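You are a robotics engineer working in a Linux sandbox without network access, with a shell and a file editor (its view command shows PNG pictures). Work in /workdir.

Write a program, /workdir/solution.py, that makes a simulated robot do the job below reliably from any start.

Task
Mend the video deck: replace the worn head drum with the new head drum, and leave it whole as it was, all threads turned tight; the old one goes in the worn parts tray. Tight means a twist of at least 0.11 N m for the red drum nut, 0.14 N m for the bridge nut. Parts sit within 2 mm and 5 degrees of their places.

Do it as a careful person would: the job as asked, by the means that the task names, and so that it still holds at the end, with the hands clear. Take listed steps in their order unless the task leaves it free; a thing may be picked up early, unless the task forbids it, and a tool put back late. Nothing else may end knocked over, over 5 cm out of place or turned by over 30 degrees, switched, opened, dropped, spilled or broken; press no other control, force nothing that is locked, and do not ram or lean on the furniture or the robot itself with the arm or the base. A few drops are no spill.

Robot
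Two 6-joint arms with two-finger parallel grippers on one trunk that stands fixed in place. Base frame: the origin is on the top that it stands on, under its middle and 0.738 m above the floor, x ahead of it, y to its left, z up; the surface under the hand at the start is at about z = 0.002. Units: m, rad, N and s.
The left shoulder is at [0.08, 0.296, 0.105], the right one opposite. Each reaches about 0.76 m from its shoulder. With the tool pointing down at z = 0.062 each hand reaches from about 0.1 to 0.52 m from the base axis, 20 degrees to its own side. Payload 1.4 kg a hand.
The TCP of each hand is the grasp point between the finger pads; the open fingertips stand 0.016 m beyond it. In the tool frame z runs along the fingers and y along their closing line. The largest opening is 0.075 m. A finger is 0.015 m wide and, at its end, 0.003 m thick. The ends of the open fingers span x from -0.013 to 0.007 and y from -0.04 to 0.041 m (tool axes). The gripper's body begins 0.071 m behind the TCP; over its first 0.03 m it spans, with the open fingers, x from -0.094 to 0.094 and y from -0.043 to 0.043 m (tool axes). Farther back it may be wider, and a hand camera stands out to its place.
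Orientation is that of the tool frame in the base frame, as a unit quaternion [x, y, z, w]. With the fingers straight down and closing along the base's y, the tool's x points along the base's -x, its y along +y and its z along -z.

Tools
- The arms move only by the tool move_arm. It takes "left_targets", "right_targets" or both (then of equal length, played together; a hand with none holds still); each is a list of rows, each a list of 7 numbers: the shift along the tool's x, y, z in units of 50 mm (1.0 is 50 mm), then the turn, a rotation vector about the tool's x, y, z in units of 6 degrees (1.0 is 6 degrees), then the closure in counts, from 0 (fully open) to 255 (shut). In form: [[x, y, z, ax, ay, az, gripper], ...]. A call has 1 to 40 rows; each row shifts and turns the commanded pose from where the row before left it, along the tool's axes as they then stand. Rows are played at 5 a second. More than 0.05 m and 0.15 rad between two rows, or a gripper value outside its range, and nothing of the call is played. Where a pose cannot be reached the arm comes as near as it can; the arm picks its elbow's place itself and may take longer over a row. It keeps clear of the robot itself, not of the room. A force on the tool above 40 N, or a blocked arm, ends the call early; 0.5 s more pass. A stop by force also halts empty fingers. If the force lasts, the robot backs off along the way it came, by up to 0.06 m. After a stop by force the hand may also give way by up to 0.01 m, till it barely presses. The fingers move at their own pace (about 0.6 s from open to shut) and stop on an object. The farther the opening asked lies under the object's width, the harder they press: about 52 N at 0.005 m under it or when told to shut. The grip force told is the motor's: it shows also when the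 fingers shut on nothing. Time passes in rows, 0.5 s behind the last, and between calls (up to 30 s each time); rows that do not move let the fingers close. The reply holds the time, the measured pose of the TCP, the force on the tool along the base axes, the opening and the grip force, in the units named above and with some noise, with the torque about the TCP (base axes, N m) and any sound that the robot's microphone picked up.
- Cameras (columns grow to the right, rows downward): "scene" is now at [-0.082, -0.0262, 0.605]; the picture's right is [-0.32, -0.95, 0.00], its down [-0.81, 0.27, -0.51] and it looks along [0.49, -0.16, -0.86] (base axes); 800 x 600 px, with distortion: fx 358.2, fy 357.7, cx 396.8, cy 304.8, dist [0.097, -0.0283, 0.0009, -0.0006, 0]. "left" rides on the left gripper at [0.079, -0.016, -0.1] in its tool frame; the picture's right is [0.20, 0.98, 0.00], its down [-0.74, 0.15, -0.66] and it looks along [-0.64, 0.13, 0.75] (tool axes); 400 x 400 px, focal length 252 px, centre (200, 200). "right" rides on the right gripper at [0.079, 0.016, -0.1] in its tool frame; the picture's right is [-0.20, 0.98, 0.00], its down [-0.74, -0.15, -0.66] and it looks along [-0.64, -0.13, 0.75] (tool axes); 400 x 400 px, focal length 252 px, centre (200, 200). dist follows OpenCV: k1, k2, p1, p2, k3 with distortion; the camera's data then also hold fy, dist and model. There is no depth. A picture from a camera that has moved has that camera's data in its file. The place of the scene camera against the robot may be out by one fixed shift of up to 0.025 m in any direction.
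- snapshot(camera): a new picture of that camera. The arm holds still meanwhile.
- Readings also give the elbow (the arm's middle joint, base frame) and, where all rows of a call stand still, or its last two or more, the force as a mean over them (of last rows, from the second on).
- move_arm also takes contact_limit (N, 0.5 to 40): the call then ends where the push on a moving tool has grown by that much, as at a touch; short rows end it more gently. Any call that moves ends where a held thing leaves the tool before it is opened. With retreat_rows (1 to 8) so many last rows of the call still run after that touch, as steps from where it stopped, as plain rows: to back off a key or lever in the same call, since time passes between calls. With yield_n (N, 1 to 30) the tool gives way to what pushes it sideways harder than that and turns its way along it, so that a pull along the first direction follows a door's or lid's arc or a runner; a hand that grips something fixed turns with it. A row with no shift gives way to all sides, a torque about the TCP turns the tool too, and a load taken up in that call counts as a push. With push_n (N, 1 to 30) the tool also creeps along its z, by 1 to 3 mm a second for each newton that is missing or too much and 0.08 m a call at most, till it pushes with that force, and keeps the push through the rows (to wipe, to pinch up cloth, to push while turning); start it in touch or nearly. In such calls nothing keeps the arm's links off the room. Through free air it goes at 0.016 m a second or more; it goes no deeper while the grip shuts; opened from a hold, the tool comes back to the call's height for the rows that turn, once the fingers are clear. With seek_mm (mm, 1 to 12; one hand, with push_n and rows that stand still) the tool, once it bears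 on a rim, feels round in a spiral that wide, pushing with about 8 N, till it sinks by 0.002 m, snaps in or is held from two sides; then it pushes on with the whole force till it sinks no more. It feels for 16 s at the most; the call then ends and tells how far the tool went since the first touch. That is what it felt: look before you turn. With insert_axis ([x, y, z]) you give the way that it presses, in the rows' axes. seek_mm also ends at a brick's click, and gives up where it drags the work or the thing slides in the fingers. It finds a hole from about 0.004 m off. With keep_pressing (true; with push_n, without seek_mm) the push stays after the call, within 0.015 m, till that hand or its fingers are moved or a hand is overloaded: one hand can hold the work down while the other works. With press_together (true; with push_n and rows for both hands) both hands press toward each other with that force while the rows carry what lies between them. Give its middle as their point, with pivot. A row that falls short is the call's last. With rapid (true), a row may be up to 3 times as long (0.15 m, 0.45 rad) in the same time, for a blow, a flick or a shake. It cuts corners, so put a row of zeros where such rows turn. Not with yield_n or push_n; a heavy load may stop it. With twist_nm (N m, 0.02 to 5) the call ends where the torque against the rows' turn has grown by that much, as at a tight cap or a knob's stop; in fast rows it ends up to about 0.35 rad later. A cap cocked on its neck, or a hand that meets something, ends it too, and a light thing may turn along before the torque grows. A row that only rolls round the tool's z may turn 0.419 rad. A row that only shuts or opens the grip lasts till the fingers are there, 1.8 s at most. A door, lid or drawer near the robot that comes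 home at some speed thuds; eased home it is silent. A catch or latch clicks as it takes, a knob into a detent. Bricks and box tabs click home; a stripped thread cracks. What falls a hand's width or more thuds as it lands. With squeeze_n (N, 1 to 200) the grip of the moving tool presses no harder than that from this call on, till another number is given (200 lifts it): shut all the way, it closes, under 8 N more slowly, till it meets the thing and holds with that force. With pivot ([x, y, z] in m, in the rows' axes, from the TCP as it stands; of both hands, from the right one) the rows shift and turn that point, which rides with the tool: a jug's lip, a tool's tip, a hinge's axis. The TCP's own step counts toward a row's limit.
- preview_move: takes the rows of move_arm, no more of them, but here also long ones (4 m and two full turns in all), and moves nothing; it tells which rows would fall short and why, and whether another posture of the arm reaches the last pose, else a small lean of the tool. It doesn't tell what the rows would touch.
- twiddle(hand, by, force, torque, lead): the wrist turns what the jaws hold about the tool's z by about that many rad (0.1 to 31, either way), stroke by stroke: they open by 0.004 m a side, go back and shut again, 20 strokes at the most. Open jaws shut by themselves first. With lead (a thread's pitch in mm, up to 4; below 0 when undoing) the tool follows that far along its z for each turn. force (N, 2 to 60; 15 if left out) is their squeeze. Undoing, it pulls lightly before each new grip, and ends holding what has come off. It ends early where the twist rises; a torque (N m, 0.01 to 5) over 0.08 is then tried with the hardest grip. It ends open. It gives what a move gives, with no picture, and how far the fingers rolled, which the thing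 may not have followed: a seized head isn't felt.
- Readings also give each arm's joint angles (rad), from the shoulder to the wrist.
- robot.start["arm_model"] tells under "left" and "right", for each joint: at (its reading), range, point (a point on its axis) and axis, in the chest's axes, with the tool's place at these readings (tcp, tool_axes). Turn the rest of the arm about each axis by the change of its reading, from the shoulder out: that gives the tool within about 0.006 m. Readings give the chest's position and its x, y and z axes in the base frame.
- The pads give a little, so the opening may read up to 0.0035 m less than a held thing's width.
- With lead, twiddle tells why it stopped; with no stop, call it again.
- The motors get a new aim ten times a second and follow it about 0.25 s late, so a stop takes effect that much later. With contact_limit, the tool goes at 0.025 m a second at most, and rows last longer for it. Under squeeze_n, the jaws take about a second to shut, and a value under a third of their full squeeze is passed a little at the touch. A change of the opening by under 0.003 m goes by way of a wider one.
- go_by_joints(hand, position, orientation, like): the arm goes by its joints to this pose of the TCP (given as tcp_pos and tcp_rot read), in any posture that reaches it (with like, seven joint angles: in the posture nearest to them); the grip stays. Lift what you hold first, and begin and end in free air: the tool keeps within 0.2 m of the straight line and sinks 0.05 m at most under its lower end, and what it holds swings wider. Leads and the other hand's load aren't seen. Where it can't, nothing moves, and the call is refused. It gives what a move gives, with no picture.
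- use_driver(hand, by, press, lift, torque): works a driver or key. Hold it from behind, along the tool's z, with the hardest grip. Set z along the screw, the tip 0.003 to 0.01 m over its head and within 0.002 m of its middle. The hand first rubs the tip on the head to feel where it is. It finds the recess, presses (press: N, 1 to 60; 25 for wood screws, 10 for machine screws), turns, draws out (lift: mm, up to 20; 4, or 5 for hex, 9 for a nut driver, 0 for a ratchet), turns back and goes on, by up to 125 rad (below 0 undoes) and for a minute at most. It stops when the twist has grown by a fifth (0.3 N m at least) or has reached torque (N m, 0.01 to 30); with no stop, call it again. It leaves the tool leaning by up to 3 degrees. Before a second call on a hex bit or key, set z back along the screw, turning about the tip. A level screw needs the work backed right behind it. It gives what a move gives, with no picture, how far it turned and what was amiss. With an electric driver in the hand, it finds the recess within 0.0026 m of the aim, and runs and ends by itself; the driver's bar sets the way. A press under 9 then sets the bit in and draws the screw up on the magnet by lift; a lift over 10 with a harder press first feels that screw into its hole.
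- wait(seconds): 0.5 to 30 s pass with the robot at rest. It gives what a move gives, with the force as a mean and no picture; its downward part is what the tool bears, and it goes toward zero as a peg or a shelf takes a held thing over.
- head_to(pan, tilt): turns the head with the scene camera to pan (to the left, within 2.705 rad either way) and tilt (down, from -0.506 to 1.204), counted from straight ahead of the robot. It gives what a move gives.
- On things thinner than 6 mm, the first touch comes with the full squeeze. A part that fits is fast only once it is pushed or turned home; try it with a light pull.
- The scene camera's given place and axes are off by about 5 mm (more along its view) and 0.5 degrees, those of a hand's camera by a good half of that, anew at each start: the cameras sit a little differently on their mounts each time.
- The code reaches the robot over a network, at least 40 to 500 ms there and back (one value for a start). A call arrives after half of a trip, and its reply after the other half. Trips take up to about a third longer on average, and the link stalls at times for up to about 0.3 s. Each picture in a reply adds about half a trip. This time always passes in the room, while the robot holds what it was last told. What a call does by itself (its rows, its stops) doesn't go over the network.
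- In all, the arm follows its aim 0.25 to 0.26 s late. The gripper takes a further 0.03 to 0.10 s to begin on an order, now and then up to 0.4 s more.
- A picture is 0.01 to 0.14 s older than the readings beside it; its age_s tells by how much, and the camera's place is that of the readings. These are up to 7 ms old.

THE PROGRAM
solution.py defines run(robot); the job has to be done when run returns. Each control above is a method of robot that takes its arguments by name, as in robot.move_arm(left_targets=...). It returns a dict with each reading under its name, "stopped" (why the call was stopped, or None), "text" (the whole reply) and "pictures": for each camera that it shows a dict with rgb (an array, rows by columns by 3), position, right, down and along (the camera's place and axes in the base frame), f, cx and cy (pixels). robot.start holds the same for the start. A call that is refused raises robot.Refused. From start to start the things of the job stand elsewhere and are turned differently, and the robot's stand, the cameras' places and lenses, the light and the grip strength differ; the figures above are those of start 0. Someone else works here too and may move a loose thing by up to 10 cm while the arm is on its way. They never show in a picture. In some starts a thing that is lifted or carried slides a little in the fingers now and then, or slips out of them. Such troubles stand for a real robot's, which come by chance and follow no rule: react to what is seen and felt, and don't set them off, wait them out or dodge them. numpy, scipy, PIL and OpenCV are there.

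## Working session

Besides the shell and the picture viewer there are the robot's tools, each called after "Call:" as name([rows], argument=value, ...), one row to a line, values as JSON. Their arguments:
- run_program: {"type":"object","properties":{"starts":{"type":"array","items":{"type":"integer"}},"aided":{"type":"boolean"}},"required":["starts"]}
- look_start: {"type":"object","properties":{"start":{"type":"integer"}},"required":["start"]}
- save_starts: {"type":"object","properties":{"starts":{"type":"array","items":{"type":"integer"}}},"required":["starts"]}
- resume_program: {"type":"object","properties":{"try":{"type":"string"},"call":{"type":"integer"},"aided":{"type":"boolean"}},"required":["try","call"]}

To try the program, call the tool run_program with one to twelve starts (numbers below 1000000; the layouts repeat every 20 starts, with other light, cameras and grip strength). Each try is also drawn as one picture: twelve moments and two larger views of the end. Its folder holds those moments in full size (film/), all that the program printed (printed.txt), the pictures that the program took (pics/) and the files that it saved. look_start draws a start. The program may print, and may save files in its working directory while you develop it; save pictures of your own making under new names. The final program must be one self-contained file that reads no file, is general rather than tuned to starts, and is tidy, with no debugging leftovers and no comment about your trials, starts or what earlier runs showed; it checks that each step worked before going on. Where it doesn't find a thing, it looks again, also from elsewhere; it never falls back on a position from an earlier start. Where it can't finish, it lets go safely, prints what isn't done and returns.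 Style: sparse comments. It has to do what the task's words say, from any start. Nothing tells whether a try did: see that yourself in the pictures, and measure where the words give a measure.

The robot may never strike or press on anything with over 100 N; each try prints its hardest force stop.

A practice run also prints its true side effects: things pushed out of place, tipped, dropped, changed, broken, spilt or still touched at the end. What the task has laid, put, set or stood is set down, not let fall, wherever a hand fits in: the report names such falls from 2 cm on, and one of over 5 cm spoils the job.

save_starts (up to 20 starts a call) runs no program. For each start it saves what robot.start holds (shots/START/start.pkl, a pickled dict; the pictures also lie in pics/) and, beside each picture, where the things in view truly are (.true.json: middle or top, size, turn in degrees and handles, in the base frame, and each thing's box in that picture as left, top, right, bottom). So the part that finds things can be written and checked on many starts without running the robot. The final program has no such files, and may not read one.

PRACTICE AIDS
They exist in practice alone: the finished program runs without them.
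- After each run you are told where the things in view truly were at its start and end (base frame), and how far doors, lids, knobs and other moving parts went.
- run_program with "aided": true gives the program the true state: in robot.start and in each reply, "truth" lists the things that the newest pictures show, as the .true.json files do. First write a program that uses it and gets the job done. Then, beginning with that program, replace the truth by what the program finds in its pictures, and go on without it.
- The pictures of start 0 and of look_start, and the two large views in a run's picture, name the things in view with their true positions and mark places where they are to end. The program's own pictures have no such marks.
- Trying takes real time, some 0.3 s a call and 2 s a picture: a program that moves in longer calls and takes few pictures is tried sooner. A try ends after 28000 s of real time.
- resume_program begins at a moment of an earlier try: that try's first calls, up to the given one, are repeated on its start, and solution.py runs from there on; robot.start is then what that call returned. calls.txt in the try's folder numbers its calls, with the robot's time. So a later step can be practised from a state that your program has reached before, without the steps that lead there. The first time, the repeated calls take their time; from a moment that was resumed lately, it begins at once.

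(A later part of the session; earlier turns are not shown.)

View /workdir/v/a.png

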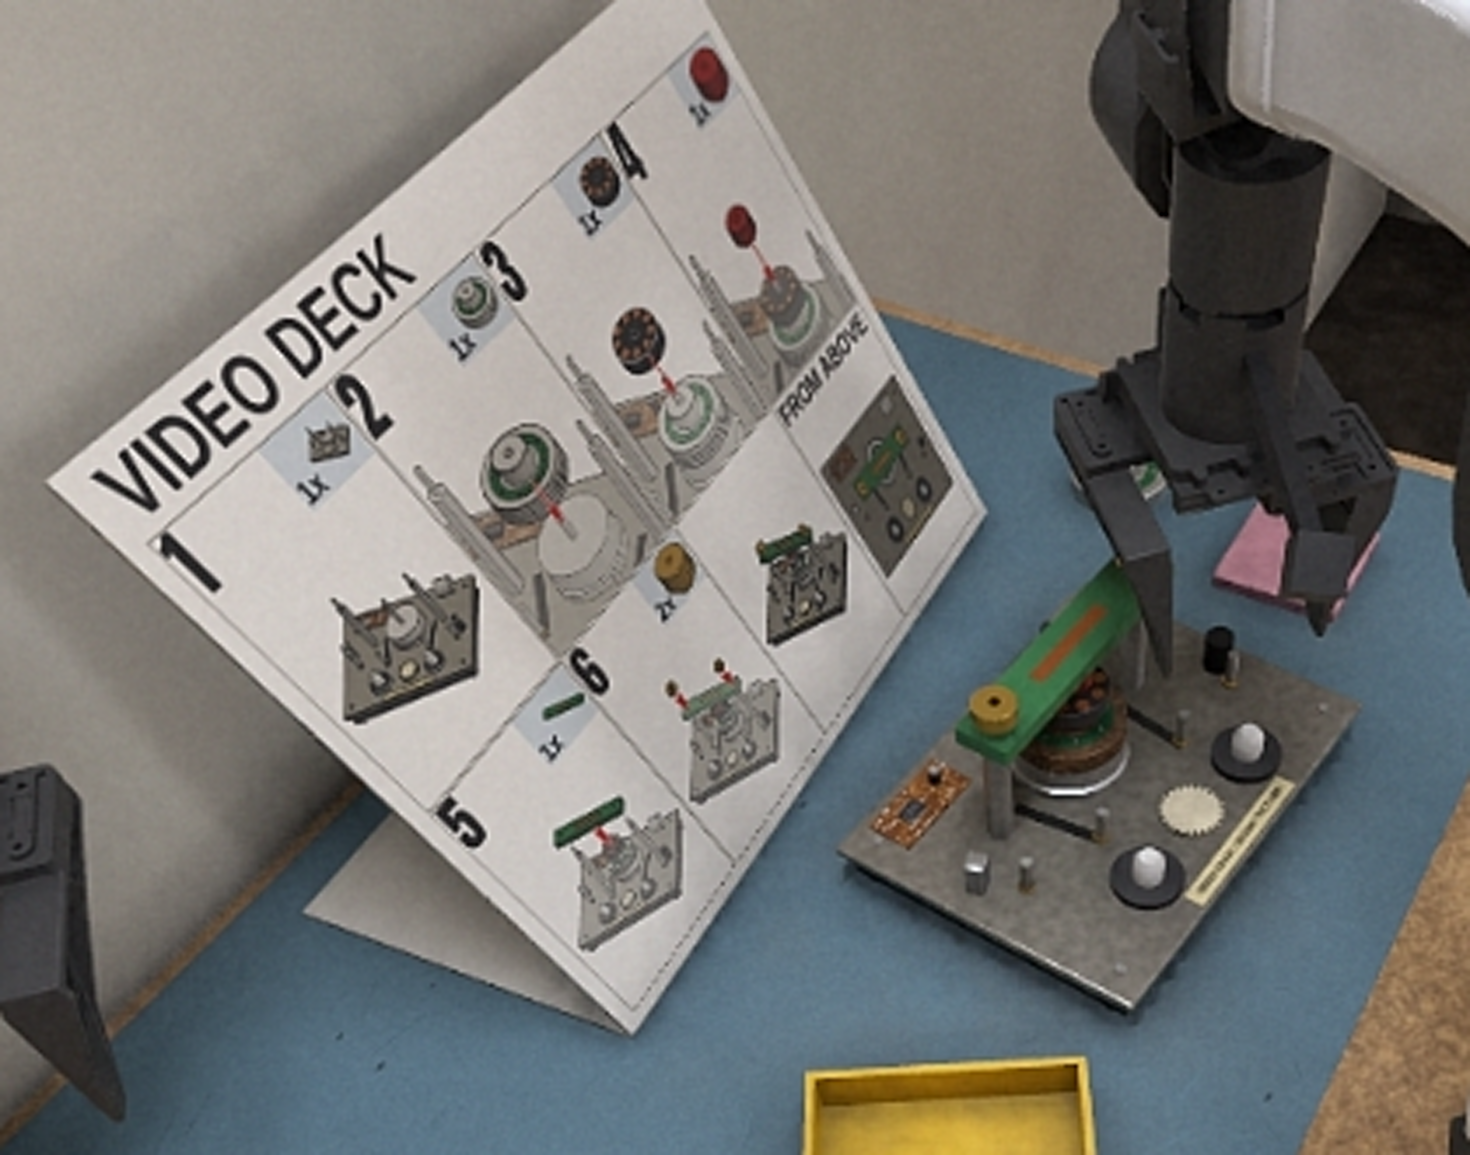

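View /workdir/v/b.png

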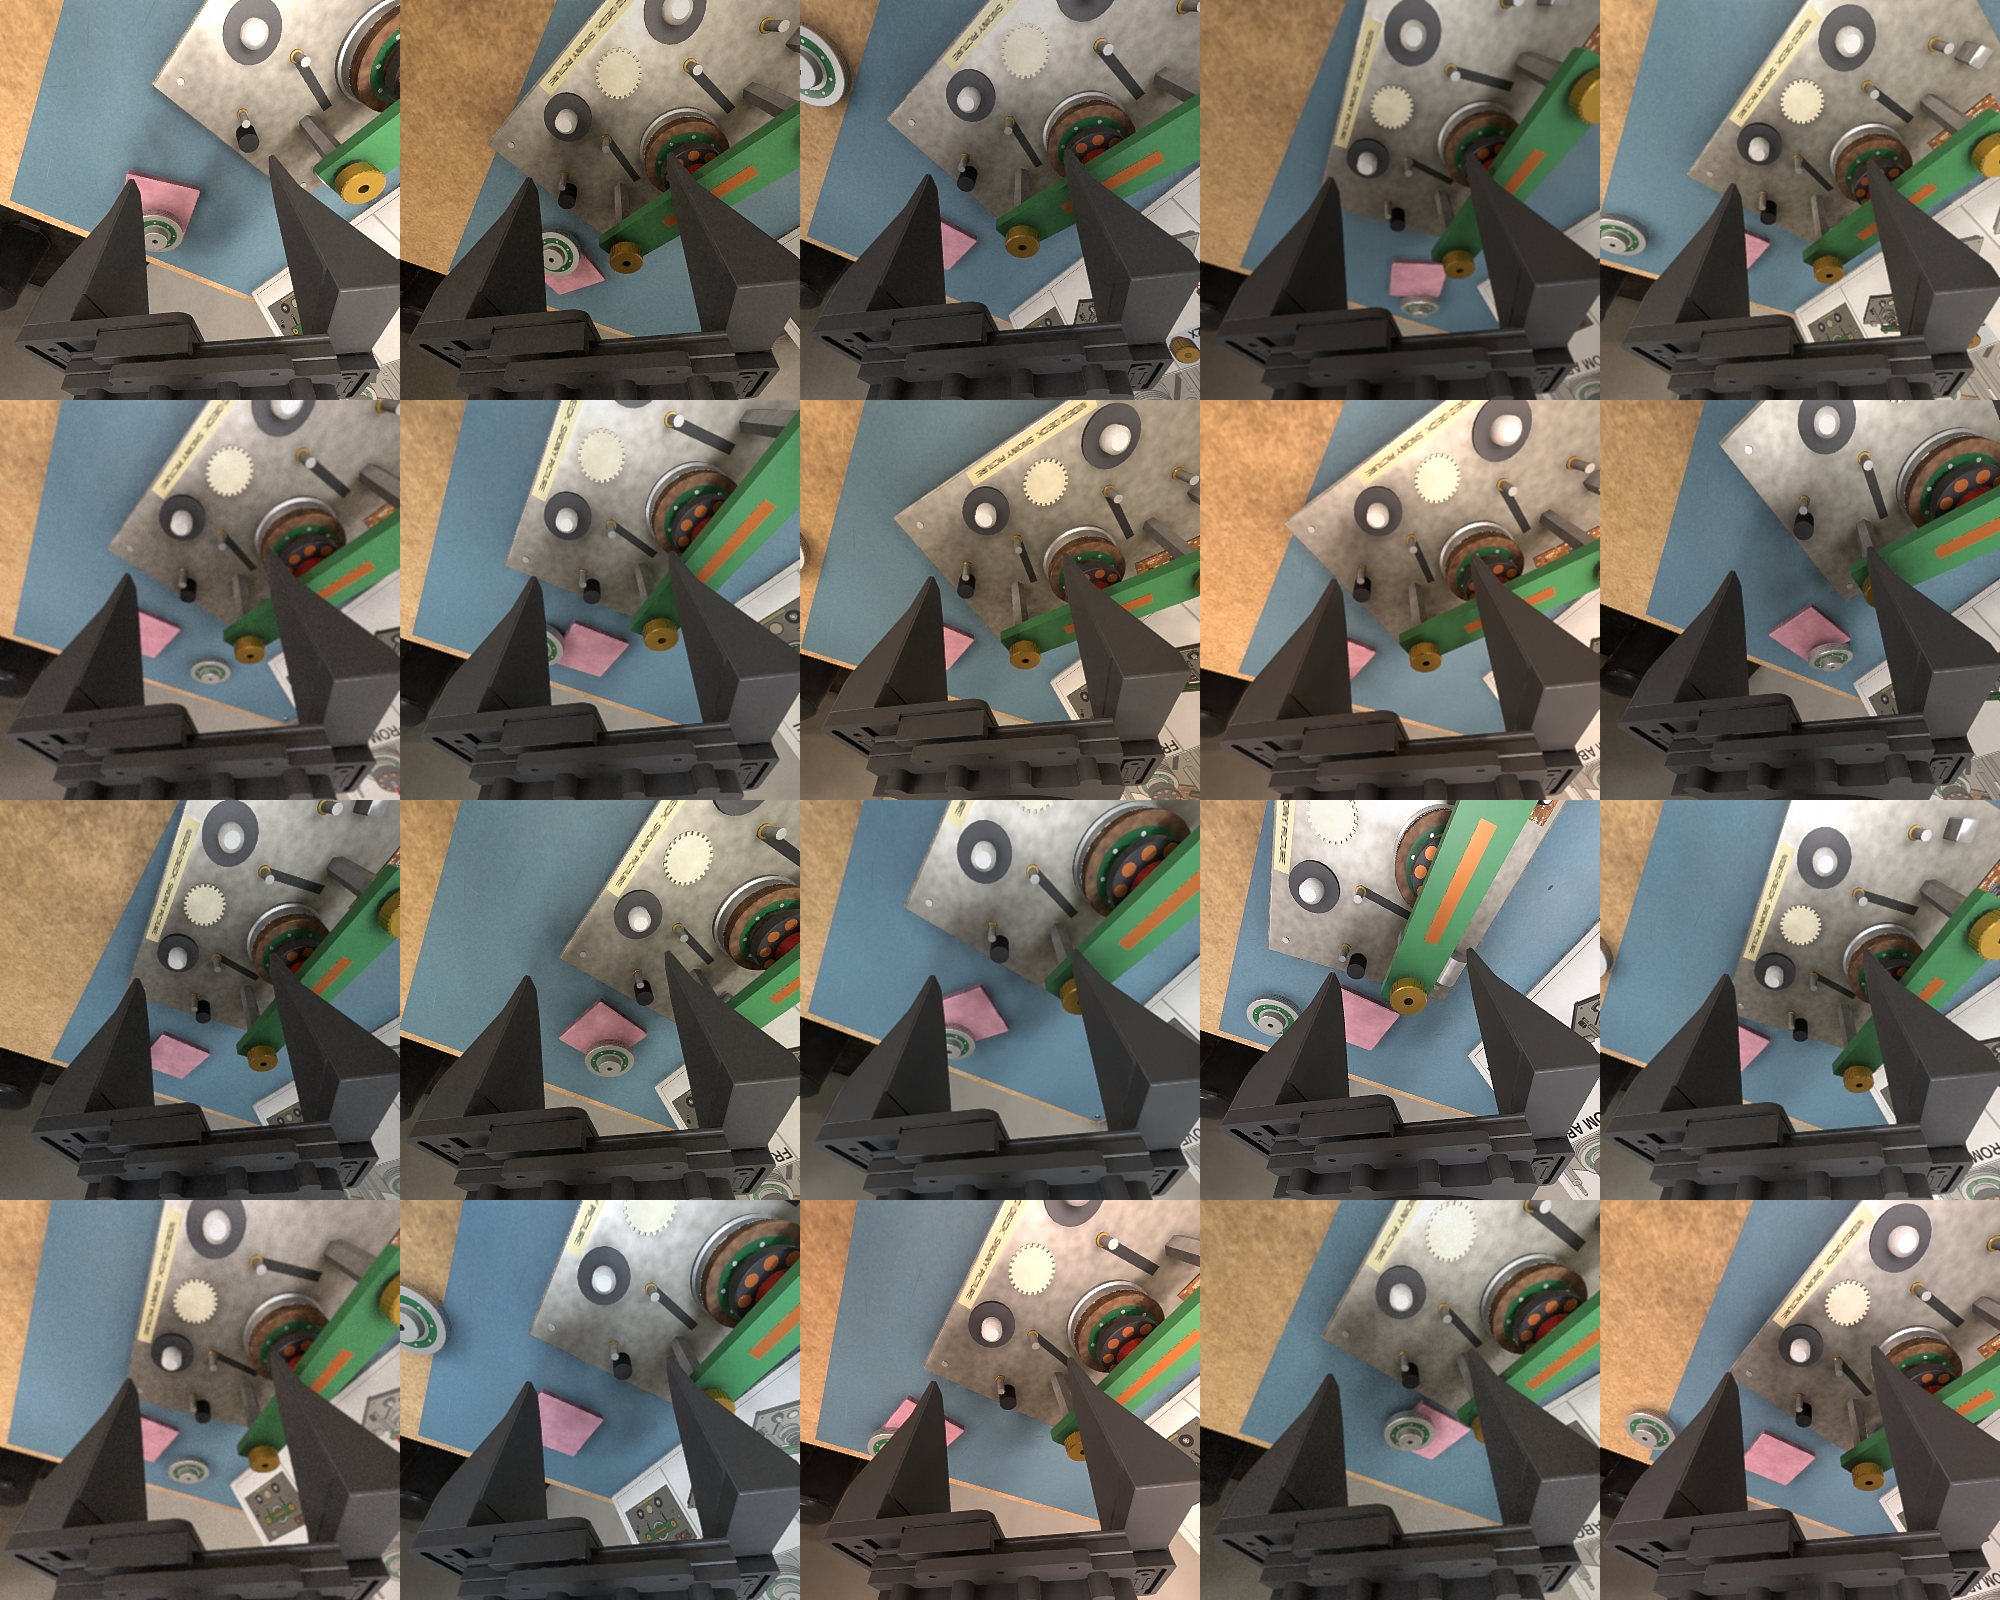

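```bash
cd /workdir; cat > kin.py <<'E'
import numpy as np,pickle
from scipy.spatial.transform import Rotation as Rot
d=pickle.load(open('/workdir/shots/0/start.pkl','rb'))
M=d['arm_model']['right']; CH=np.array(d['chest position'])
IDX=[0,1,3,4,5,6]
P=np.array(M['point'])[IDX]+CH; A=np.array(M['axis'])[IDX]; A/=np.linalg.norm(A,axis=1)[:,None]
Q0=np.array(M['at'])[IDX]; RNG=np.array(M['range'])[IDX]
T0=np.eye(4); T0[:3,:3]=Rot.from_matrix(np.array(M['tool_axes']).T).as_matrix(); T0[:3,3]=np.array(M['tcp'])+CH
def fk(q,jac=False):
    R=np.eye(3);t=np.zeros(3);ax=[];pt=[]
    for i in range(6):
        ax.append(R@A[i]);pt.append(R@P[i]+t)
        r=Rot.from_rotvec(A[i]*(q[i]-Q0[i])).as_matrix()
        t=t+R@(P[i]-r@P[i]);R=R@r
    T=np.eye(4);T[:3,:3]=R@T0[:3,:3];T[:3,3]=R@T0[:3,3]+t
    if not jac: return T
    J=np.array([np.r_[np.cross(a,T[:3,3]-p),a] for a,p in zip(ax,pt)]).T
    return T,J
def ik(T,q=None,m=0.0):
    q=np.array(Q0 if q is None else q,float)
    for k in range(60):
        F,J=fk(q,True)
        e=np.r_[T[:3,3]-F[:3,3],Rot.from_matrix(T[:3,:3]@F[:3,:3].T).as_rotvec()]
        if np.abs(e).max()<1e-5: break
        dq=np.linalg.solve(J.T@J+1e-4*np.eye(6),J.T@e); dq*=min(1,0.4/np.abs(dq).max())
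        q=q+dq; q[2]=max(q[2],0.1)
    return q,np.abs(e).max()
def pose(p,yaw=0,tilt=0):
    R=Rot.from_euler('z',yaw,degrees=True)*Rot.from_euler('y',180-tilt,degrees=True)
    T=np.eye(4);T[:3,:3]=R.as_matrix();T[:3,3]=p;return T
if __name__=='__main__':
    np.set_printoptions(precision=2,suppress=True,linewidth=150)
    for tilt in (0,10,20,30,45):
      for yaw in (0,45,90):
        out=[]
        for z in (0.02,0.08,0.125,0.15,0.2):
            ok=[]
            for r in np.arange(0.1,0.7,0.01):
                q,e=ik(pose([0.06+r,-0.3,z],yaw,tilt))
                if e<1e-3 and (q>RNG[:,0]).all() and (q<RNG[:,1]).all(): ok.append(r)
            out.append('z%.3f:%s'%(z,'%.2f-%.2f'%(ok[0],ok[-1]) if ok else '---------'))
        print(tilt,yaw,*out)
E
python3 kin.py
cat > solution.py <<'E'
import numpy as np, pickle, time
from scipy.spatial.transform import Rotation as Rot
def run(robot):
    np.set_printoptions(precision=4,suppress=True,linewidth=150)
    def show(tag,r):
        R=Rot.from_quat(r['right_tcp_rot'])
        print(tag,r['time_s'],np.array(r['right_tcp_pos'])*1000,(R*Rot.from_euler('y',180,degrees=True).inv()).as_rotvec(degrees=True).round(2),r['right_ft_force'],r['right_joint angles'],r['stopped'],list(r.get('pictures',{})))
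    show('s',robot.start)
    def mv(rows,**k):
        t=time.time()
        r=robot.move_arm(right_targets=rows,**k); show(str(rows[0])+'x%d'%len(rows),r); return r
    r=mv([[0,0,-0.2,0,0,0,0]]*3); print(r['text'])
    mv([[0,0,0,0,0,0,0]])
    mv([[0,0,0,0,0,0,0]])
    mv([[0.5,0,0,0,0,0,0]]*4)
    for ax in range(3):
        for s in (1,-1):
            for k in range(8):
                row=[0,0,0,0,0,0,0]; row[ax]=0.02*s*(-1 if ax==2 else 1)
                mv([row])
    r=robot.snapshot(camera='right'); print(r['text'])
    r=robot.preview_move(right_targets=[[0,0,-4,0,0,0,0]]); print(r['text'])
E
```

```text
0 0 z0.020:0.10-0.46 z0.080:0.10-0.42 z0.125:0.10-0.38 z0.150:0.11-0.34 z0.200:---------
0 45 z0.020:0.10-0.47 z0.080:0.10-0.44 z0.125:0.10-0.39 z0.150:0.11-0.35 z0.200:---------
0 90 z0.020:0.10-0.50 z0.080:0.10-0.47 z0.125:0.10-0.42 z0.150:0.14-0.38 z0.200:---------
10 0 z0.020:0.10-0.51 z0.080:0.10-0.48 z0.125:0.10-0.45 z0.150:0.10-0.42 z0.200:0.16-0.34
10 45 z0.020:0.10-0.51 z0.080:0.10-0.48 z0.125:0.10-0.44 z0.150:0.10-0.42 z0.200:0.20-0.31
10 90 z0.020:0.10-0.50 z0.080:0.10-0.47 z0.125:0.11-0.42 z0.150:0.15-0.38 z0.200:---------
20 0 z0.020:0.10-0.55 z0.080:0.10-0.53 z0.125:0.10-0.50 z0.150:0.10-0.49 z0.200:0.11-0.44
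20 45 z0.020:0.10-0.54 z0.080:0.10-0.51 z0.125:0.10-0.49 z0.150:0.10-0.47 z0.200:0.15-0.40
20 90 z0.020:0.10-0.50 z0.080:0.10-0.46 z0.125:0.13-0.41 z0.150:0.18-0.37 z0.200:---------
30 0 z0.020:0.10-0.59 z0.080:0.10-0.57 z0.125:0.10-0.55 z0.150:0.10-0.54 z0.200:0.10-0.50
30 45 z0.020:0.10-0.57 z0.080:0.10-0.55 z0.125:0.10-0.52 z0.150:0.11-0.51 z0.200:0.15-0.46
30 90 z0.020:0.10-0.50 z0.080:0.10-0.45 z0.125:0.16-0.40 z0.150:0.23-0.33 z0.200:---------
45 0 z0.020:0.13-0.66 z0.080:0.10-0.64 z0.125:0.10-0.62 z0.150:0.10-0.61 z0.200:0.10-0.58
45 45 z0.020:0.10-0.61 z0.080:0.11-0.59 z0.125:0.13-0.57 z0.150:0.14-0.56 z0.200:0.16-0.53
45 90 z0.020:0.23-0.48 z0.080:0.23-0.42 z0.125:0.28-0.31 z0.150:--------- z0.200:---------
```

Call:
run_program(starts=[0])

```text
start 0: the program ran to its end; ended at 47 s after 54 calls; force stops 0; side effects: none; picture: runs/003_start0/film.png
truly, at the start (base frame, m): video deck middle [0.354, -0.177, 0.056], turned -50.0 degrees; new head drum middle [0.522, -0.371, 0.023], turned -13.0 degrees; drum rotor middle [0.373, -0.161, 0.071], turned -50.0 degrees; earth bridge middle [0.373, -0.161, 0.097], turned -50.0 degrees; bridge nut middle [0.332, -0.112, 0.11], turned -50.0 degrees; bridge nut middle [0.414, -0.21, 0.11], turned -50.0 degrees; worn head drum middle [0.373, -0.161, 0.055], turned -50.0 degrees; worn parts tray top [0.128, -0.083, 0.006], turned -28.0 degrees; drum pad middle [0.495, -0.363, 0.007], turned -27.0 degrees; video deck leaflet middle [0.607, -0.055, 0.135], turned -43.0 degrees; worn parts tray middle [0.128, -0.083, 0.017], turned -28.0 degrees
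truly, at the end (base frame, m): video deck middle [0.354, -0.177, 0.056], turned -50.0 degrees; new head drum middle [0.522, -0.371, 0.023], turned -13.0 degrees; drum rotor middle [0.373, -0.161, 0.071], turned -50.0 degrees; earth bridge middle [0.373, -0.161, 0.097], turned -50.0 degrees; red drum nut middle [0.373, -0.161, 0.083], turned -50.0 degrees; bridge nut middle [0.332, -0.112, 0.11], turned -50.0 degrees; bridge nut middle [0.414, -0.21, 0.11], turned -50.0 degrees; worn head drum middle [0.373, -0.161, 0.055], turned -50.0 degrees; worn parts tray top [0.128, -0.083, 0.006], turned -28.0 degrees; drum pad middle [0.495, -0.363, 0.007], turned -27.0 degrees; worn parts tray middle [0.128, -0.083, 0.017], turned -28.0 degrees; video deck leaflet middle [0.607, -0.055, 0.135], turned -43.0 degrees
one []
[0, 0, -0.02, 0, 0, 0, 0]x1 33.1 [ 296.  -296.   149.3] [ 0.23  1.38 -0.11] [3.0, 1.5, 0.2] [0.012, 0.054, 0.0, 1.677, 1.433, 1.567, 0.012] None []
[0, 0, -0.02, 0, 0, 0, 0]x1 33.9 [ 296.5 -295.7  150. ] [0.23 1.38 0.  ] [-1.6, 0.2, -2.0] [0.012, 0.056, 0.0, 1.672, 1.436, 1.567, 0.012] None []
[0, 0, -0.02, 0, 0, 0, 0]x1 34.8 [ 296.9 -295.9  150.9] [ 0.23  1.26 -0.11] [-1.6, 1.1, -2.7] [0.012, 0.058, 0.0, 1.667, 1.44, 1.567, 0.012] None []
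[0, 0, -0.02, 0, 0, 0, 0]x1 35.7 [ 297.  -295.7  150.8] [0.23 1.26 0.  ] [-1.6, 0.5, -1.1] [0.012, 0.058, 0.0, 1.669, 1.438, 1.567, 0.012] None []
[0, 0, -0.02, 0, 0, 0, 0]x1 36.5 [ 297.3 -295.9  152.8] [0.23 1.38 0.  ] [-2.0, -0.2, -1.8] [0.012, 0.059, 0.0, 1.658, 1.447, 1.567, 0.012] None []
[0, 0, -0.02, 0, 0, 0, 0]x1 37.5 [ 296.7 -295.1  153.1] [0.23 1.49 0.23] [0.1, -0.2, -1.0] [0.016, 0.059, 0.0, 1.658, 1.449, 1.567, 0.012] None []
[0, 0, -0.02, 0, 0, 0, 0]x1 38.3 [ 296.6 -295.6  155. ] [0.23 1.49 0.11] [-1.2, 1.0, -2.3] [0.014, 0.061, 0.0, 1.649, 1.457, 1.567, 0.012] None []
[0, 0, -0.02, 0, 0, 0, 0]x1 39.2 [ 297.4 -296.   156.3] [0.23 1.26 0.  ] [-1.4, 1.1, 0.5] [0.012, 0.061, 0.0, 1.642, 1.461, 1.567, 0.012] None []
[0, 0, 0.02, 0, 0, 0, 0]x1 40.0 [ 297.5 -296.   156.3] [0.23 1.26 0.  ] [0.6, 2.2, 1.0] [0.01, 0.061, 0.0, 1.642, 1.459, 1.567, 0.012] None []
[0, 0, 0.02, 0, 0, 0, 0]x1 40.9 [ 297.5 -295.9  155.7] [0.23 1.38 0.  ] [0.0, -0.2, 0.6] [0.012, 0.061, 0.0, 1.646, 1.457, 1.567, 0.012] None []
[0, 0, 0.02, 0, 0, 0, 0]x1 41.8 [ 297.2 -296.3  154.3] [0.23 1.38 0.  ] [1.3, 0.7, 1.2] [0.01, 0.061, 0.0, 1.651, 1.454, 1.567, 0.01] None []
[0, 0, 0.02, 0, 0, 0, 0]x1 42.7 [ 296.5 -296.2  152.6] [0.23 1.6  0.  ] [0.6, 0.0, 1.7] [0.01, 0.061, 0.0, 1.658, 1.45, 1.567, 0.01] None []
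[0, 0, 0.02, 0, 0, 0, 0]x1 43.6 [ 296.8 -296.1  152.1] [0.23 1.49 0.11] [1.3, 0.6, 1.0] [0.012, 0.059, 0.0, 1.66, 1.447, 1.567, 0.01] None []
[0, 0, 0.02, 0, 0, 0, 0]x1 44.5 [ 297.1 -295.5  151.5] [0.23 1.38 0.23] [3.1, -0.6, 1.4] [0.014, 0.059, 0.0, 1.663, 1.443, 1.567, 0.01] None []
[0, 0, 0.02, 0, 0, 0, 0]x1 45.3 [ 297.2 -296.5  150.6] [0.23 1.38 0.  ] [2.0, -0.2, 1.3] [0.01, 0.059, 0.0, 1.667, 1.44, 1.567, 0.01] None []
[0, 0, 0.02, 0, 0, 0, 0]x1 46.2 [ 297.  -296.7  148.9] [0.23 1.49 0.  ] [0.4, 0.1, 0.3] [0.01, 0.059, 0.0, 1.674, 1.435, 1.567, 0.009] None []
taken
right hand would fall short: row 1 (row 1: joint 4 at its end (1 is at the shoulder); short by 0.175 m and 0.0 rad; no clear posture reaches the last pose from here)
```

```bash
cd /workdir; ls runs/003_start0 runs/003_start0/*/; head -60 runs/003_start0/printed.txt | cut -c1-190; head -5 runs/003_start0/calls.txt
```

```text
runs/003_start0:
calls.txt
film
film.png
pics
printed.txt
solution.py

runs/003_start0/film/:
00_0s.png
01_5s.png
02_11s.png
03_11s.png
04_16s.png
05_21s.png
06_26s.png
07_31s.png
08_37s.png
09_37s.png
10_42s.png
11_47s.png

runs/003_start0/pics/:
000_left.json
000_left.png
000_right.json
000_right.png
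000_scene.json
000_scene.png
061_right.json
061_right.png
s 0.0 [ 396.9 -296.5  122.1] [0.23 1.38 0.  ] [-0.3, -1.0, -0.7] [0.007, 0.452, 0.0, 1.285, 1.429, 1.567, 0.007] None ['scene', 'right', 'left']
[0, 0, -0.2, 0, 0, 0, 0]x3 1.2 [ 395.9 -296.2  147.5] [0.23 1.26 0.11] [-3.5, -0.5, -2.0] [0.009, 0.457, 0.0, 1.175, 1.529, 1.567, 0.007] None []
time_s: 1.2
left_tcp_pos: [0.294, 0.2442, 0.1467]
left_tcp_rot: [0.0, 1.0, 0.0, -0.014]
left_ft_force: [0.8, -0.6, 0.0]
left_wrist_torque: [0.0, -0.04, 0.0]
left_opening: 0.075
left_grasp_force: 0.1
left_joint angles: [0.195, 0.072, 0.0, 1.672, 1.426, 1.566, 0.195]
left_elbow: [0.098, 0.292, 0.3679]
right_tcp_pos: [0.3959, -0.2962, 0.1475]
right_tcp_rot: [-0.001, 1.0, 0.002, -0.011]
right_ft_force: [-3.5, -0.5, -2.0]
right_wrist_torque: [0.0, -0.04, 0.03]
right_opening: 0.075
right_grasp_force: 0.1
right_joint angles: [0.009, 0.457, 0.0, 1.175, 1.529, 1.567, 0.007]
right_elbow: [0.1971, -0.2991, 0.3419]
right hand out of reach, approached as far as the arm can: row 3 (row 3: joint 4 at its end (1 is at the shoulder); short by 0.006 m and 0.0 rad)
right joints allow a turn about the tool's z of: [2.094, -2.094]
chest position: [-0.0001, 0.0, 0.1051]
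chest axes: [[1.0, 0.0, 0.0], [0.0, 1.0, 0.0], [0.0, 0.0, 1.0]]
head pan, tilt: [-0.323, 1.033]
[0, 0, 0, 0, 0, 0, 0]x1 2.1 [ 396.  -296.2  147.5] [0.23 1.15 0.11] [-2.1, 0.0, -1.2] [0.009, 0.457, 0.0, 1.175, 1.529, 1.567, 0.007] None []
[0, 0, 0, 0, 0, 0, 0]x1 3.0 [ 396.1 -296.2  147.5] [0.23 1.15 0.11] [-2.6, -0.5, -1.2] [0.009, 0.457, 0.0, 1.175, 1.529, 1.567, 0.007] None []
[0.5, 0, 0, 0, 0, 0, 0]x4 4.5 [ 297.8 -297.9  146.1] [0.23 1.6  0.  ] [5.2, 0.5, 1.6] [0.005, 0.065, 0.0, 1.681, 1.424, 1.567, 0.005] None []
[0.02, 0, 0, 0, 0, 0, 0]x1 5.4 [ 297.4 -297.   146.6] [0.23 1.6  0.11] [1.1, 0.5, 1.0] [0.007, 0.063, 0.0, 1.681, 1.426, 1.567, 0.007] None []
[0.02, 0, 0, 0, 0, 0, 0]x1 6.2 [ 296.  -297.3  147.1] [0.23 1.49 0.  ] [0.3, -1.0, 0.3] [0.007, 0.056, 0.0, 1.686, 1.426, 1.567, 0.007] None []
[0.02, 0, 0, 0, 0, 0, 0]x1 7.1 [ 295.3 -296.6  147.4] [0.23 1.38 0.11] [2.0, 0.6, 1.3] [0.01, 0.052, 0.0, 1.688, 1.428, 1.567, 0.007] None []
[0.02, 0, 0, 0, 0, 0, 0]x1 8.0 [ 294.8 -296.8  147.9] [0.23 1.38 0.11] [5.3, 0.9, 2.0] [0.009, 0.049, 0.0, 1.689, 1.428, 1.567, 0.007] None []
[0.02, 0, 0, 0, 0, 0, 0]x1 8.8 [ 293.8 -296.7  148. ] [0.23 1.38 0.11] [1.1, 0.2, 0.6] [0.01, 0.045, 0.0, 1.691, 1.428, 1.567, 0.007] None []
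[0.02, 0, 0, 0, 0, 0, 0]x1 9.7 [ 291.8 -296.9  147.9] [0.23 1.49 0.11] [1.4, 0.3, 0.8] [0.009, 0.04, 0.0, 1.7, 1.428, 1.567, 0.007] None []
[0.02, 0, 0, 0, 0, 0, 0]x1 10.6 [ 291.8 -296.9  147.9] [0.23 1.49 0.11] [1.1, 0.8, 1.3] [0.009, 0.04, 0.0, 1.7, 1.428, 1.567, 0.007] None []
[0.02, 0, 0, 0, 0, 0, 0]x1 11.4 [ 290.2 -296.9  148.1] [0.23 1.49 0.11] [1.7, -0.8, 0.0] [0.009, 0.033, 0.0, 1.705, 1.429, 1.567, 0.007] None []
[-0.02, 0, 0, 0, 0, 0, 0]x1 12.3 [ 289.9 -297.2  148.1] [ 0.23  1.6  -0.11] [-3.6, 0.1, -1.8] [0.007, 0.035, 0.0, 1.703, 1.429, 1.567, 0.007] None []
[-0.02, 0, 0, 0, 0, 0, 0]x1 13.2 [ 290.4 -296.2  148.1] [0.23 1.49 0.11] [-1.2, -1.2, -1.5] [0.01, 0.035, 0.0, 1.703, 1.429, 1.567, 0.009] None []
[-0.02, 0, 0, 0, 0, 0, 0]x1 14.1 [ 290.6 -296.3  148. ] [0.23 1.49 0.11] [-2.1, 0.4, -1.1] [0.01, 0.035, 0.0, 1.703, 1.429, 1.567, 0.009] None []
[-0.02, 0, 0, 0, 0, 0, 0]x1 14.9 [ 291.2 -296.7  147.9] [0.23 1.49 0.11] [-1.9, -1.1, -0.5] [0.01, 0.038, 0.0, 1.702, 1.429, 1.567, 0.009] None []
[-0.02, 0, 0, 0, 0, 0, 0]x1 15.8 [ 292.1 -296.5  147.9] [0.23 1.49 0.11] [-1.0, -0.5, -1.1] [0.01, 0.04, 0.0, 1.698, 1.429, 1.567, 0.009] None []
[-0.02, 0, 0, 0, 0, 0, 0]x1 16.6 [ 293.6 -296.9  147.9] [0.23 1.49 0.  ] [-3.2, -0.4, -2.1] [0.009, 0.045, 0.0, 1.691, 1.429, 1.567, 0.009] None []
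[-0.02, 0, 0, 0, 0, 0, 0]x1 17.5 [ 294.3 -297.1  148. ] [0.23 1.38 0.  ] [-1.5, -0.1, -1.3] [0.007, 0.049, 0.0, 1.689, 1.429, 1.567, 0.009] None []
[-0.02, 0, 0, 0, 0, 0, 0]x1 18.4 [ 295.3 -296.8  147.7] [0.23 1.49 0.  ] [-1.0, -0.2, -1.2] [0.009, 0.052, 0.0, 1.686, 1.429, 1.567, 0.009] None []
[0, 0.02, 0, 0, 0, 0, 0]x1 19.2 [ 295.2 -295.8  147.9] [0.23 1.38 0.  ] [-0.7, -0.7, 0.4] [0.012, 0.052, 0.0, 1.686, 1.429, 1.567, 0.012] None []
[0, 0.02, 0, 0, 0, 0, 0]x1 20.1 [ 295.2 -295.8  147.9] [0.23 1.38 0.  ] [-0.2, -1.2, -0.7] [0.012, 0.052, 0.0, 1.686, 1.429, 1.567, 0.012] None []
[0, 0.02, 0, 0, 0, 0, 0]x1 21.0 [ 295.4 -294.5  148. ] [0.23 1.38 0.11] [-1.5, 0.0, 0.4] [0.016, 0.052, 0.0, 1.686, 1.429, 1.567, 0.016] None []
[0, 0.02, 0, 0, 0, 0, 0]x1 21.9 [ 295.3 -293.7  147.9] [0.23 1.38 0.11] [-0.4, -0.4, -0.6] [0.019, 0.052, 0.0, 1.686, 1.429, 1.567, 0.019] None []
[0, 0.02, 0, 0, 0, 0, 0]x1 22.7 [ 295.7 -292.8  147.8] [0.23 1.49 0.  ] [-1.1, -0.8, -0.3] [0.024, 0.054, 0.0, 1.684, 1.429, 1.566, 0.023] None []
[0, 0.02, 0, 0, 0, 0, 0]x1 23.6 [ 295.7 -291.7  148. ] [0.23 1.49 0.  ] [-0.9, -0.6, -0.4] [0.028, 0.054, 0.0, 1.684, 1.429, 1.566, 0.026] None []
[0, 0.02, 0, 0, 0, 0, 0]x1 24.4 [ 295.6 -290.7  148.1] [0.23 1.49 0.  ] [-0.8, -0.6, -0.9] [0.031, 0.054, 0.0, 1.682, 1.429, 1.566, 0.03] None []
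[0, 0.02, 0, 0, 0, 0, 0]x1 25.3 [ 295.6 -289.6  148.7] [0.23 1.38 0.11] [-2.1, -0.8, -1.3] [0.035, 0.054, 0.0, 1.681, 1.431, 1.566, 0.033] None []
[0, -0.02, 0, 0, 0, 0, 0]x1 26.2 [ 295.8 -290.1  148.6] [0.23 1.38 0.  ] [-1.3, 0.5, 0.4] [0.033, 0.054, 0.0, 1.681, 1.431, 1.566, 0.033] None []
[0, -0.02, 0, 0, 0, 0, 0]x1 27.0 [ 296.  -290.5  148.5] [ 0.23  1.38 -0.11] [-2.2, -0.5, -1.4] [0.031, 0.054, 0.0, 1.681, 1.431, 1.566, 0.033] None []
[0, -0.02, 0, 0, 0, 0, 0]x1 27.9 [ 295.9 -290.9  148.4] [ 0.23  1.38 -0.11] [-1.2, 0.0, -0.6] [0.03, 0.054, 0.0, 1.681, 1.431, 1.566, 0.03] None []
[0, -0.02, 0, 0, 0, 0, 0]x1 28.8 [ 296.  -292.3  148.5] [ 0.23  1.38 -0.11] [-0.4, 0.6, -1.0] [0.024, 0.054, 0.0, 1.681, 1.431, 1.567, 0.026] None []
[0, -0.02, 0, 0, 0, 0, 0]x1 29.6 [ 296.3 -293.9  148.5] [ 0.23  1.38 -0.11] [0.2, -0.1, -0.7] [0.019, 0.054, 0.0, 1.681, 1.431, 1.567, 0.021] None []
[0, -0.02, 0, 0, 0, 0, 0]x1 30.5 [ 296.3 -294.1  148.5] [0.23 1.38 0.  ] [-1.4, 0.3, -0.3] [0.019, 0.054, 0.0, 1.681, 1.431, 1.567, 0.019] None []
[0, -0.02, 0, 0, 0, 0, 0]x1 31.3 [ 295.9 -294.5  148.6] [ 0.23  1.38 -0.11] [-0.4, 0.1, -0.5] [0.017, 0.054, 0.0, 1.681, 1.431, 1.567, 0.017] None []
[0, -0.02, 0, 0, 0, 0, 0]x1 32.2 [ 296.1 -295.8  148.7] [0.23 1.38 0.  ] [-0.3, 0.4, -0.9] [0.012, 0.054, 0.0, 1.681, 1.431, 1.567, 0.012] None []
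[0, 0, -0.02, 0, 0, 0, 0]x1 33.1 [ 296.  -296.   149.3] [ 0.23  1.38 -0.11] [3.0, 1.5, 0.2] [0.012, 0.054, 0.0, 1.677, 1.433, 1.567, 0.012] None []
1 1.2 s move_arm
2 2.1 s move_arm
3 3.0 s move_arm
4 4.5 s move_arm
5 5.4 s move_arm
```

View /workdir/runs/003_start0/film.png

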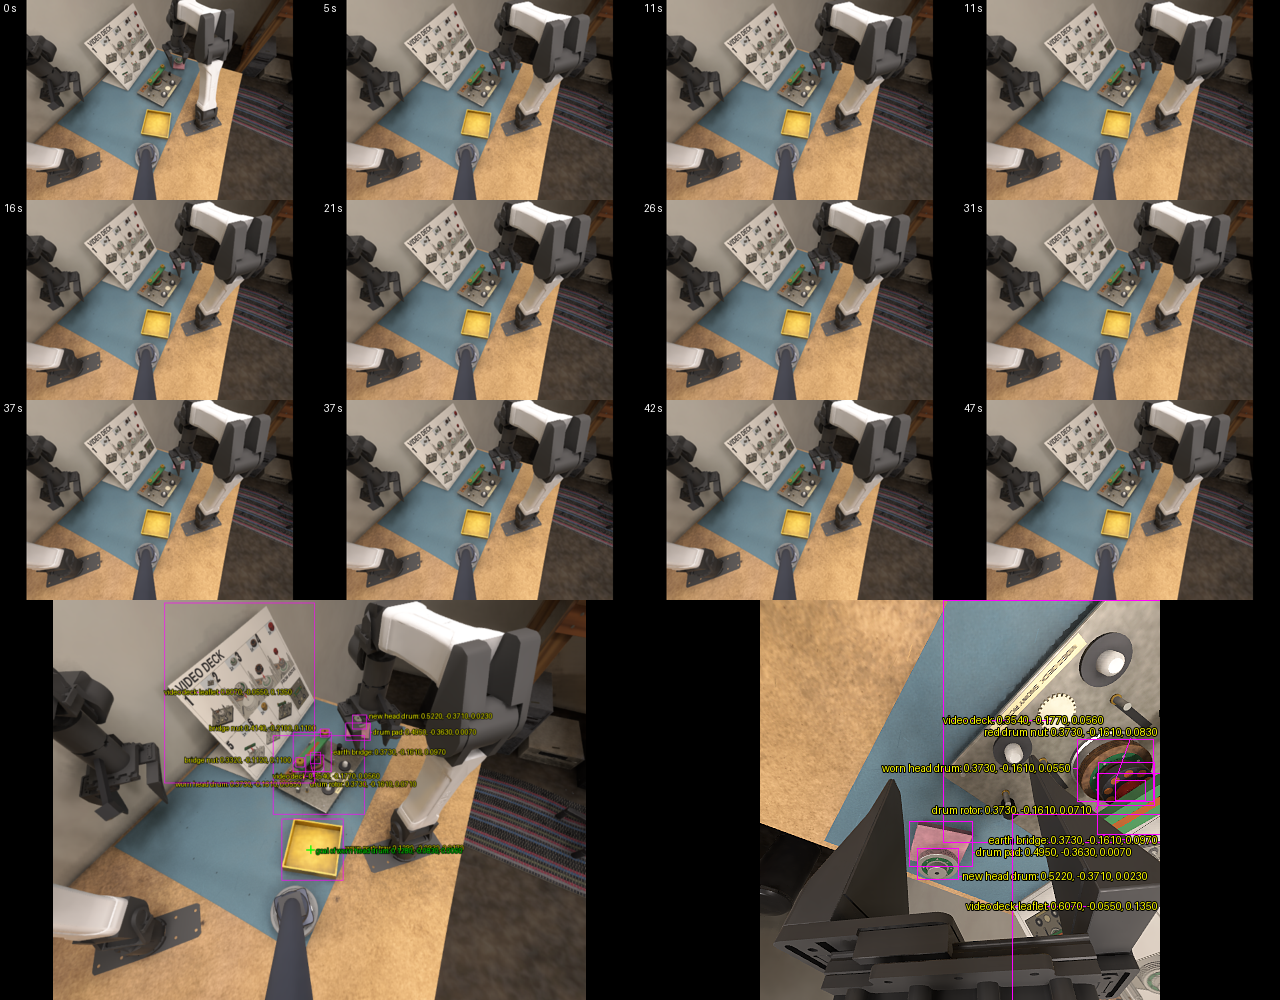

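```bash
cd /workdir; cat > lib0.py <<'E'
import numpy as np, pickle, time, cv2
from scipy.spatial.transform import Rotation as Rot
np.set_printoptions(precision=4,suppress=True,linewidth=170)
def TT(R,p):
    T=np.eye(4);T[:3,:3]=R;T[:3,3]=p;return T
def pose(p,yaw=0,tilt=0):
    return TT((Rot.from_euler('z',yaw,degrees=True)*Rot.from_euler('y',180-tilt,degrees=True)).as_matrix(),p)
def read(r): return TT(Rot.from_quat(r['right_tcp_rot']).as_matrix(),r['right_tcp_pos'])
class Arm:
    def __init__(s,robot):
        s.robot=robot;s.r=robot.start;s.cmd=read(s.r);s.grip=0;s.log=[]
    def rows(s,Ts,grip=None):
        out=[];T=s.cmd
        for N in Ts:
            D=np.linalg.inv(T)@N
            out.append([*(D[:3,3]/0.05),*(Rot.from_matrix(D[:3,:3]).as_rotvec(degrees=True)/6),s.grip]);T=N
        return [[float(v) for v in r] for r in out]
    def play(s,Ts,**k):
        for i in range(0,len(Ts),40):
            s.r=s.robot.move_arm(right_targets=s.rows(Ts[i:i+40]),**k);s.cmd=Ts[i:i+40][-1]
            if s.r['stopped'] or 'out of reach' in s.r['text']:
                print('STOP',s.r['stopped'],[l for l in s.r['text'].split('\n') if 'reach' in l]);s.cmd=read(s.r);break
        return s.r
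    def line(s,T,step=0.02,ang=0.1,**k):
        A=s.cmd;rv=Rot.from_matrix(T[:3,:3]@A[:3,:3].T).as_rotvec();d=T[:3,3]-A[:3,3]
        n=int(max(1,np.ceil(np.linalg.norm(d)/step),np.ceil(np.linalg.norm(rv)/ang)))
        return s.play([TT(Rot.from_rotvec(rv*i/n).as_matrix()@A[:3,:3],A[:3,3]+d*i/n) for i in range(1,n+1)],**k)
    def snap(s,tag,cam='right'):
        r=s.robot.snapshot(camera=cam);s.log.append((tag,s.cmd.copy(),r));return r
    def save(s): pickle.dump(s.log,open('log.pkl','wb'))
    def show(s,tag):
        r=s.r;T=read(r)
        print(tag,r['time_s'],(T[:3,3]*1000).round(1),'err',((T[:3,3]-s.cmd[:3,3])*1000).round(1),Rot.from_matrix(T[:3,:3]@s.cmd[:3,:3].T).as_rotvec(degrees=True).round(1),'F',r['right_ft_force'],'M',r['right_wrist_torque'],r['right_opening'],r['right_grasp_force'],r['stopped'])
E
cat > e1.py <<'E'
def run(robot):
    a=Arm(robot)
    a.line(pose([0.39,-0.297,0.165],0,12))
    C=np.array([0.354,-0.177,0]);az=np.degrees(np.arctan2(-0.177+0.3,0.354-0.06))
    for (dx,dy,z,yaw,tilt) in [(0,0,.16,0,2),(0.04,0,.16,0,8),(0.06,0.03,.16,0,12),(0.0,0.05,.16,0,2),(0.0,-0.05,.16,0,2),(-0.06,0,.16,0,0),(-0.1,0,.15,0,0),(-0.06,0.06,.16,-30,2),(0.0,0.06,.16,-60,4),(0.03,0.03,.155,-90,2),(0.0,0.0,.16,-45,2),(0.0,-0.04,.16,45,2),(0.02,-0.02,.155,90,2),(0,0,.2,0,12),(-0.05,0,.25,0,25)]:
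        c,s=np.cos(np.radians(az)),np.sin(np.radians(az))
        p=C+[c*dx-s*dy,s*dx+c*dy,z]
        a.line(pose(p,az+yaw,tilt));a.show('v');a.snap('v')
    a.line(pose([0.3,-0.3,0.16],0,5))
    for g in (0,60,120,180,255):
        a.grip=g;a.play([a.cmd]*4);a.show('g');a.snap('g%d'%g)
    a.snap('s','scene')
    a.save()
E
cat lib0.py e1.py > solution.py
```

```text
(no output)
```

Call:
run_program(starts=[0])

```text
start 0: the program ran to its end; ended at 46 s after 43 calls; force stops 0; side effects: none; picture: runs/004_start0/film.png
truly, at the start (base frame, m): video deck middle [0.354, -0.177, 0.056], turned -50.0 degrees; new head drum middle [0.522, -0.371, 0.023], turned -13.0 degrees; drum rotor middle [0.373, -0.161, 0.071], turned -50.0 degrees; earth bridge middle [0.373, -0.161, 0.097], turned -50.0 degrees; bridge nut middle [0.332, -0.112, 0.11], turned -50.0 degrees; bridge nut middle [0.414, -0.21, 0.11], turned -50.0 degrees; worn head drum middle [0.373, -0.161, 0.055], turned -50.0 degrees; worn parts tray top [0.128, -0.083, 0.006], turned -28.0 degrees; drum pad middle [0.495, -0.363, 0.007], turned -27.0 degrees; video deck leaflet middle [0.607, -0.055, 0.135], turned -43.0 degrees; worn parts tray middle [0.128, -0.083, 0.017], turned -28.0 degrees
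truly, at the end (base frame, m): video deck middle [0.354, -0.177, 0.056], turned -50.0 degrees; new head drum middle [0.522, -0.371, 0.023], turned -13.0 degrees; drum rotor middle [0.373, -0.161, 0.071], turned -50.0 degrees; earth bridge middle [0.373, -0.161, 0.097], turned -50.0 degrees; red drum nut middle [0.373, -0.161, 0.083], turned -50.0 degrees; bridge nut middle [0.332, -0.112, 0.11], turned -50.0 degrees; bridge nut middle [0.414, -0.21, 0.11], turned -50.0 degrees; worn head drum middle [0.373, -0.161, 0.055], turned -50.0 degrees; worn parts tray top [0.128, -0.083, 0.006], turned -28.0 degrees; drum pad middle [0.495, -0.363, 0.007], turned -27.0 degrees; worn parts tray middle [0.128, -0.083, 0.017], turned -28.0 degrees; video deck leaflet middle [0.607, -0.055, 0.135], turned -43.0 degrees
v 3.5 [ 353.7 -178.6  159.3] err [-0.3 -1.6 -0.7] [-0.  -0.2 -0.2] F [-6.1, -3.0, -2.7] M [0.04, -0.05, -0.01] 0.075 0.1 None
v 4.8 [ 388.4 -162.6  161. ] err [-2.5 -1.   1. ] [-0.1  0.1 -0.2] F [2.9, 0.9, 2.3] M [-0.03, 0.05, 0.09] 0.075 0.0 None
v 6.1 [ 395.5 -128.   159.2] err [-2.3 -1.8 -0.8] [ 0.1  0.4 -0.1] F [-6.7, -3.7, -4.3] M [0.03, 0.03, 0.04] 0.075 0.1 None
v 7.8 [ 338.  -131.7  158.7] err [ 3.3 -0.8 -1.3] [-0.1  0.   0.1] F [8.0, 2.8, 2.6] M [-0.1, 0.01, 0.04] 0.075 0.1 None
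v 9.7 [ 371.9 -222.7  159.9] err [-1.4  0.4 -0.1] [-0.3 -0.   0. ] F [-0.5, 0.0, -0.9] M [-0.04, 0.01, 0.0] 0.075 0.0 None
v 11.4 [ 301.  -200.5  158.8] err [ 2.4 -0.3 -1.2] [-0.1  0.3  0.1] F [3.0, -0.4, 1.1] M [-0.08, -0.03, 0.09] 0.075 0.1 None
v 12.9 [ 262.  -216.2  150.2] err [ 0.3 -0.6  0.2] [-0.1  0.4  0.1] F [2.2, 0.4, 1.3] M [-0.03, 0.06, 0.02] 0.075 0.1 None
v 15.2 [ 276.  -146.7  161.4] err [ 0.5 -1.9  1.4] [ 0.4  0.  -0. ] F [2.8, 1.0, 0.3] M [-0.03, 0.0, 0.08] 0.075 0.1 None
v 17.3 [ 329.1 -120.6  161.8] err [-1.7  1.   1.8] [ 0.3 -0.1  0.7] F [-3.5, -1.1, -2.1] M [0.08, -0.01, 0.02] 0.075 0.1 None
v 19.4 [ 369.8 -137.7  155.1] err [-0.3  0.   0.1] [-0.2  0.   0.6] F [-4.2, -0.9, -1.9] M [-0.04, -0.05, 0.04] 0.075 0.0 None
v 22.0 [ 354.6 -176.6  157.4] err [ 0.6  0.4 -2.6] [-0.1  0.5 -0.1] F [-1.3, 0.6, -1.5] M [-0.03, -0.05, -0.05] 0.075 0.0 None
v 26.1 [ 370.9 -215.5  159.6] err [ 1.5 -1.6 -0.4] [-0.2  0.1 -0.5] F [5.9, 1.8, 3.5] M [-0.04, 0.03, -0.04] 0.075 0.1 None
v 28.6 [ 381.9 -188.4  154.4] err [ 1.7 -0.7 -0.6] [-0.   0.3 -0.5] F [-0.2, -0.1, 0.6] M [0.01, 0.0, -0.08] 0.075 0.0 None
v 32.7 [ 354.  -176.8  199.4] err [ 0.   0.2 -0.6] [0.2 0.4 0.4] F [4.5, 2.6, 2.3] M [0.01, 0.05, 0.09] 0.075 0.0 None
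v 34.4 [ 308.6 -196.8  250.7] err [ 0.7 -0.5  0.7] [0.1 0.3 0. ] F [0.8, 0.6, 2.9] M [0.04, 0.06, -0.05] 0.075 0.1 None
g 38.2 [ 299.7 -298.6  162.6] err [-0.3  1.4  2.6] [ 0.3 -0.4  0.4] F [-0.1, 0.9, -0.7] M [0.02, 0.01, -0.03] 0.075 0.0 None
g 40.1 [ 299.9 -298.9  160.8] err [-0.1  1.1  0.8] [0.2 0.1 0.1] F [-1.2, 0.8, 0.2] M [0.02, -0.03, -0.01] 0.057 0.0 None
g 42.0 [ 299.8 -299.   160.8] err [-0.2  1.   0.8] [0.2 0.1 0.1] F [0.2, 1.1, 1.3] M [0.02, -0.03, -0.02] 0.0399 0.1 None
g 43.9 [ 299.8 -299.   160.8] err [-0.2  1.   0.8] [0.2 0.1 0.1] F [-0.4, 0.0, -0.4] M [-0.02, 0.0, -0.06] 0.0219 0.1 None
g 45.8 [ 299.8 -299.1  160.8] err [-0.2  0.9  0.8] [0.2 0.1 0.1] F [0.5, 1.2, 0.6] M [-0.02, 0.02, 0.0] 0.0 39.8 None
```

```bash
cd /workdir; ls runs/004_start0; python3 -c "
import cv2,numpy as np,pickle
L=pickle.load(open('runs/004_start0/log.pkl','rb'))
ims=[r['pictures']['right']['rgb'][...,::-1].copy() for t,c,r in L[:20]]
for i,m in enumerate(ims): cv2.putText(m,str(i),(5,390),0,0.8,(0,255,255),2)
cv2.imwrite('v/b.png',np.vstack([np.hstack(ims[i*5:i*5+5]) for i in range(4)]))
print(L[0][2].keys())
"
```

```text
calls.txt
film
film.png
log.pkl
pics
printed.txt
solution.py
dict_keys(['stopped', 'text', 'taken', 'pictures'])
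```

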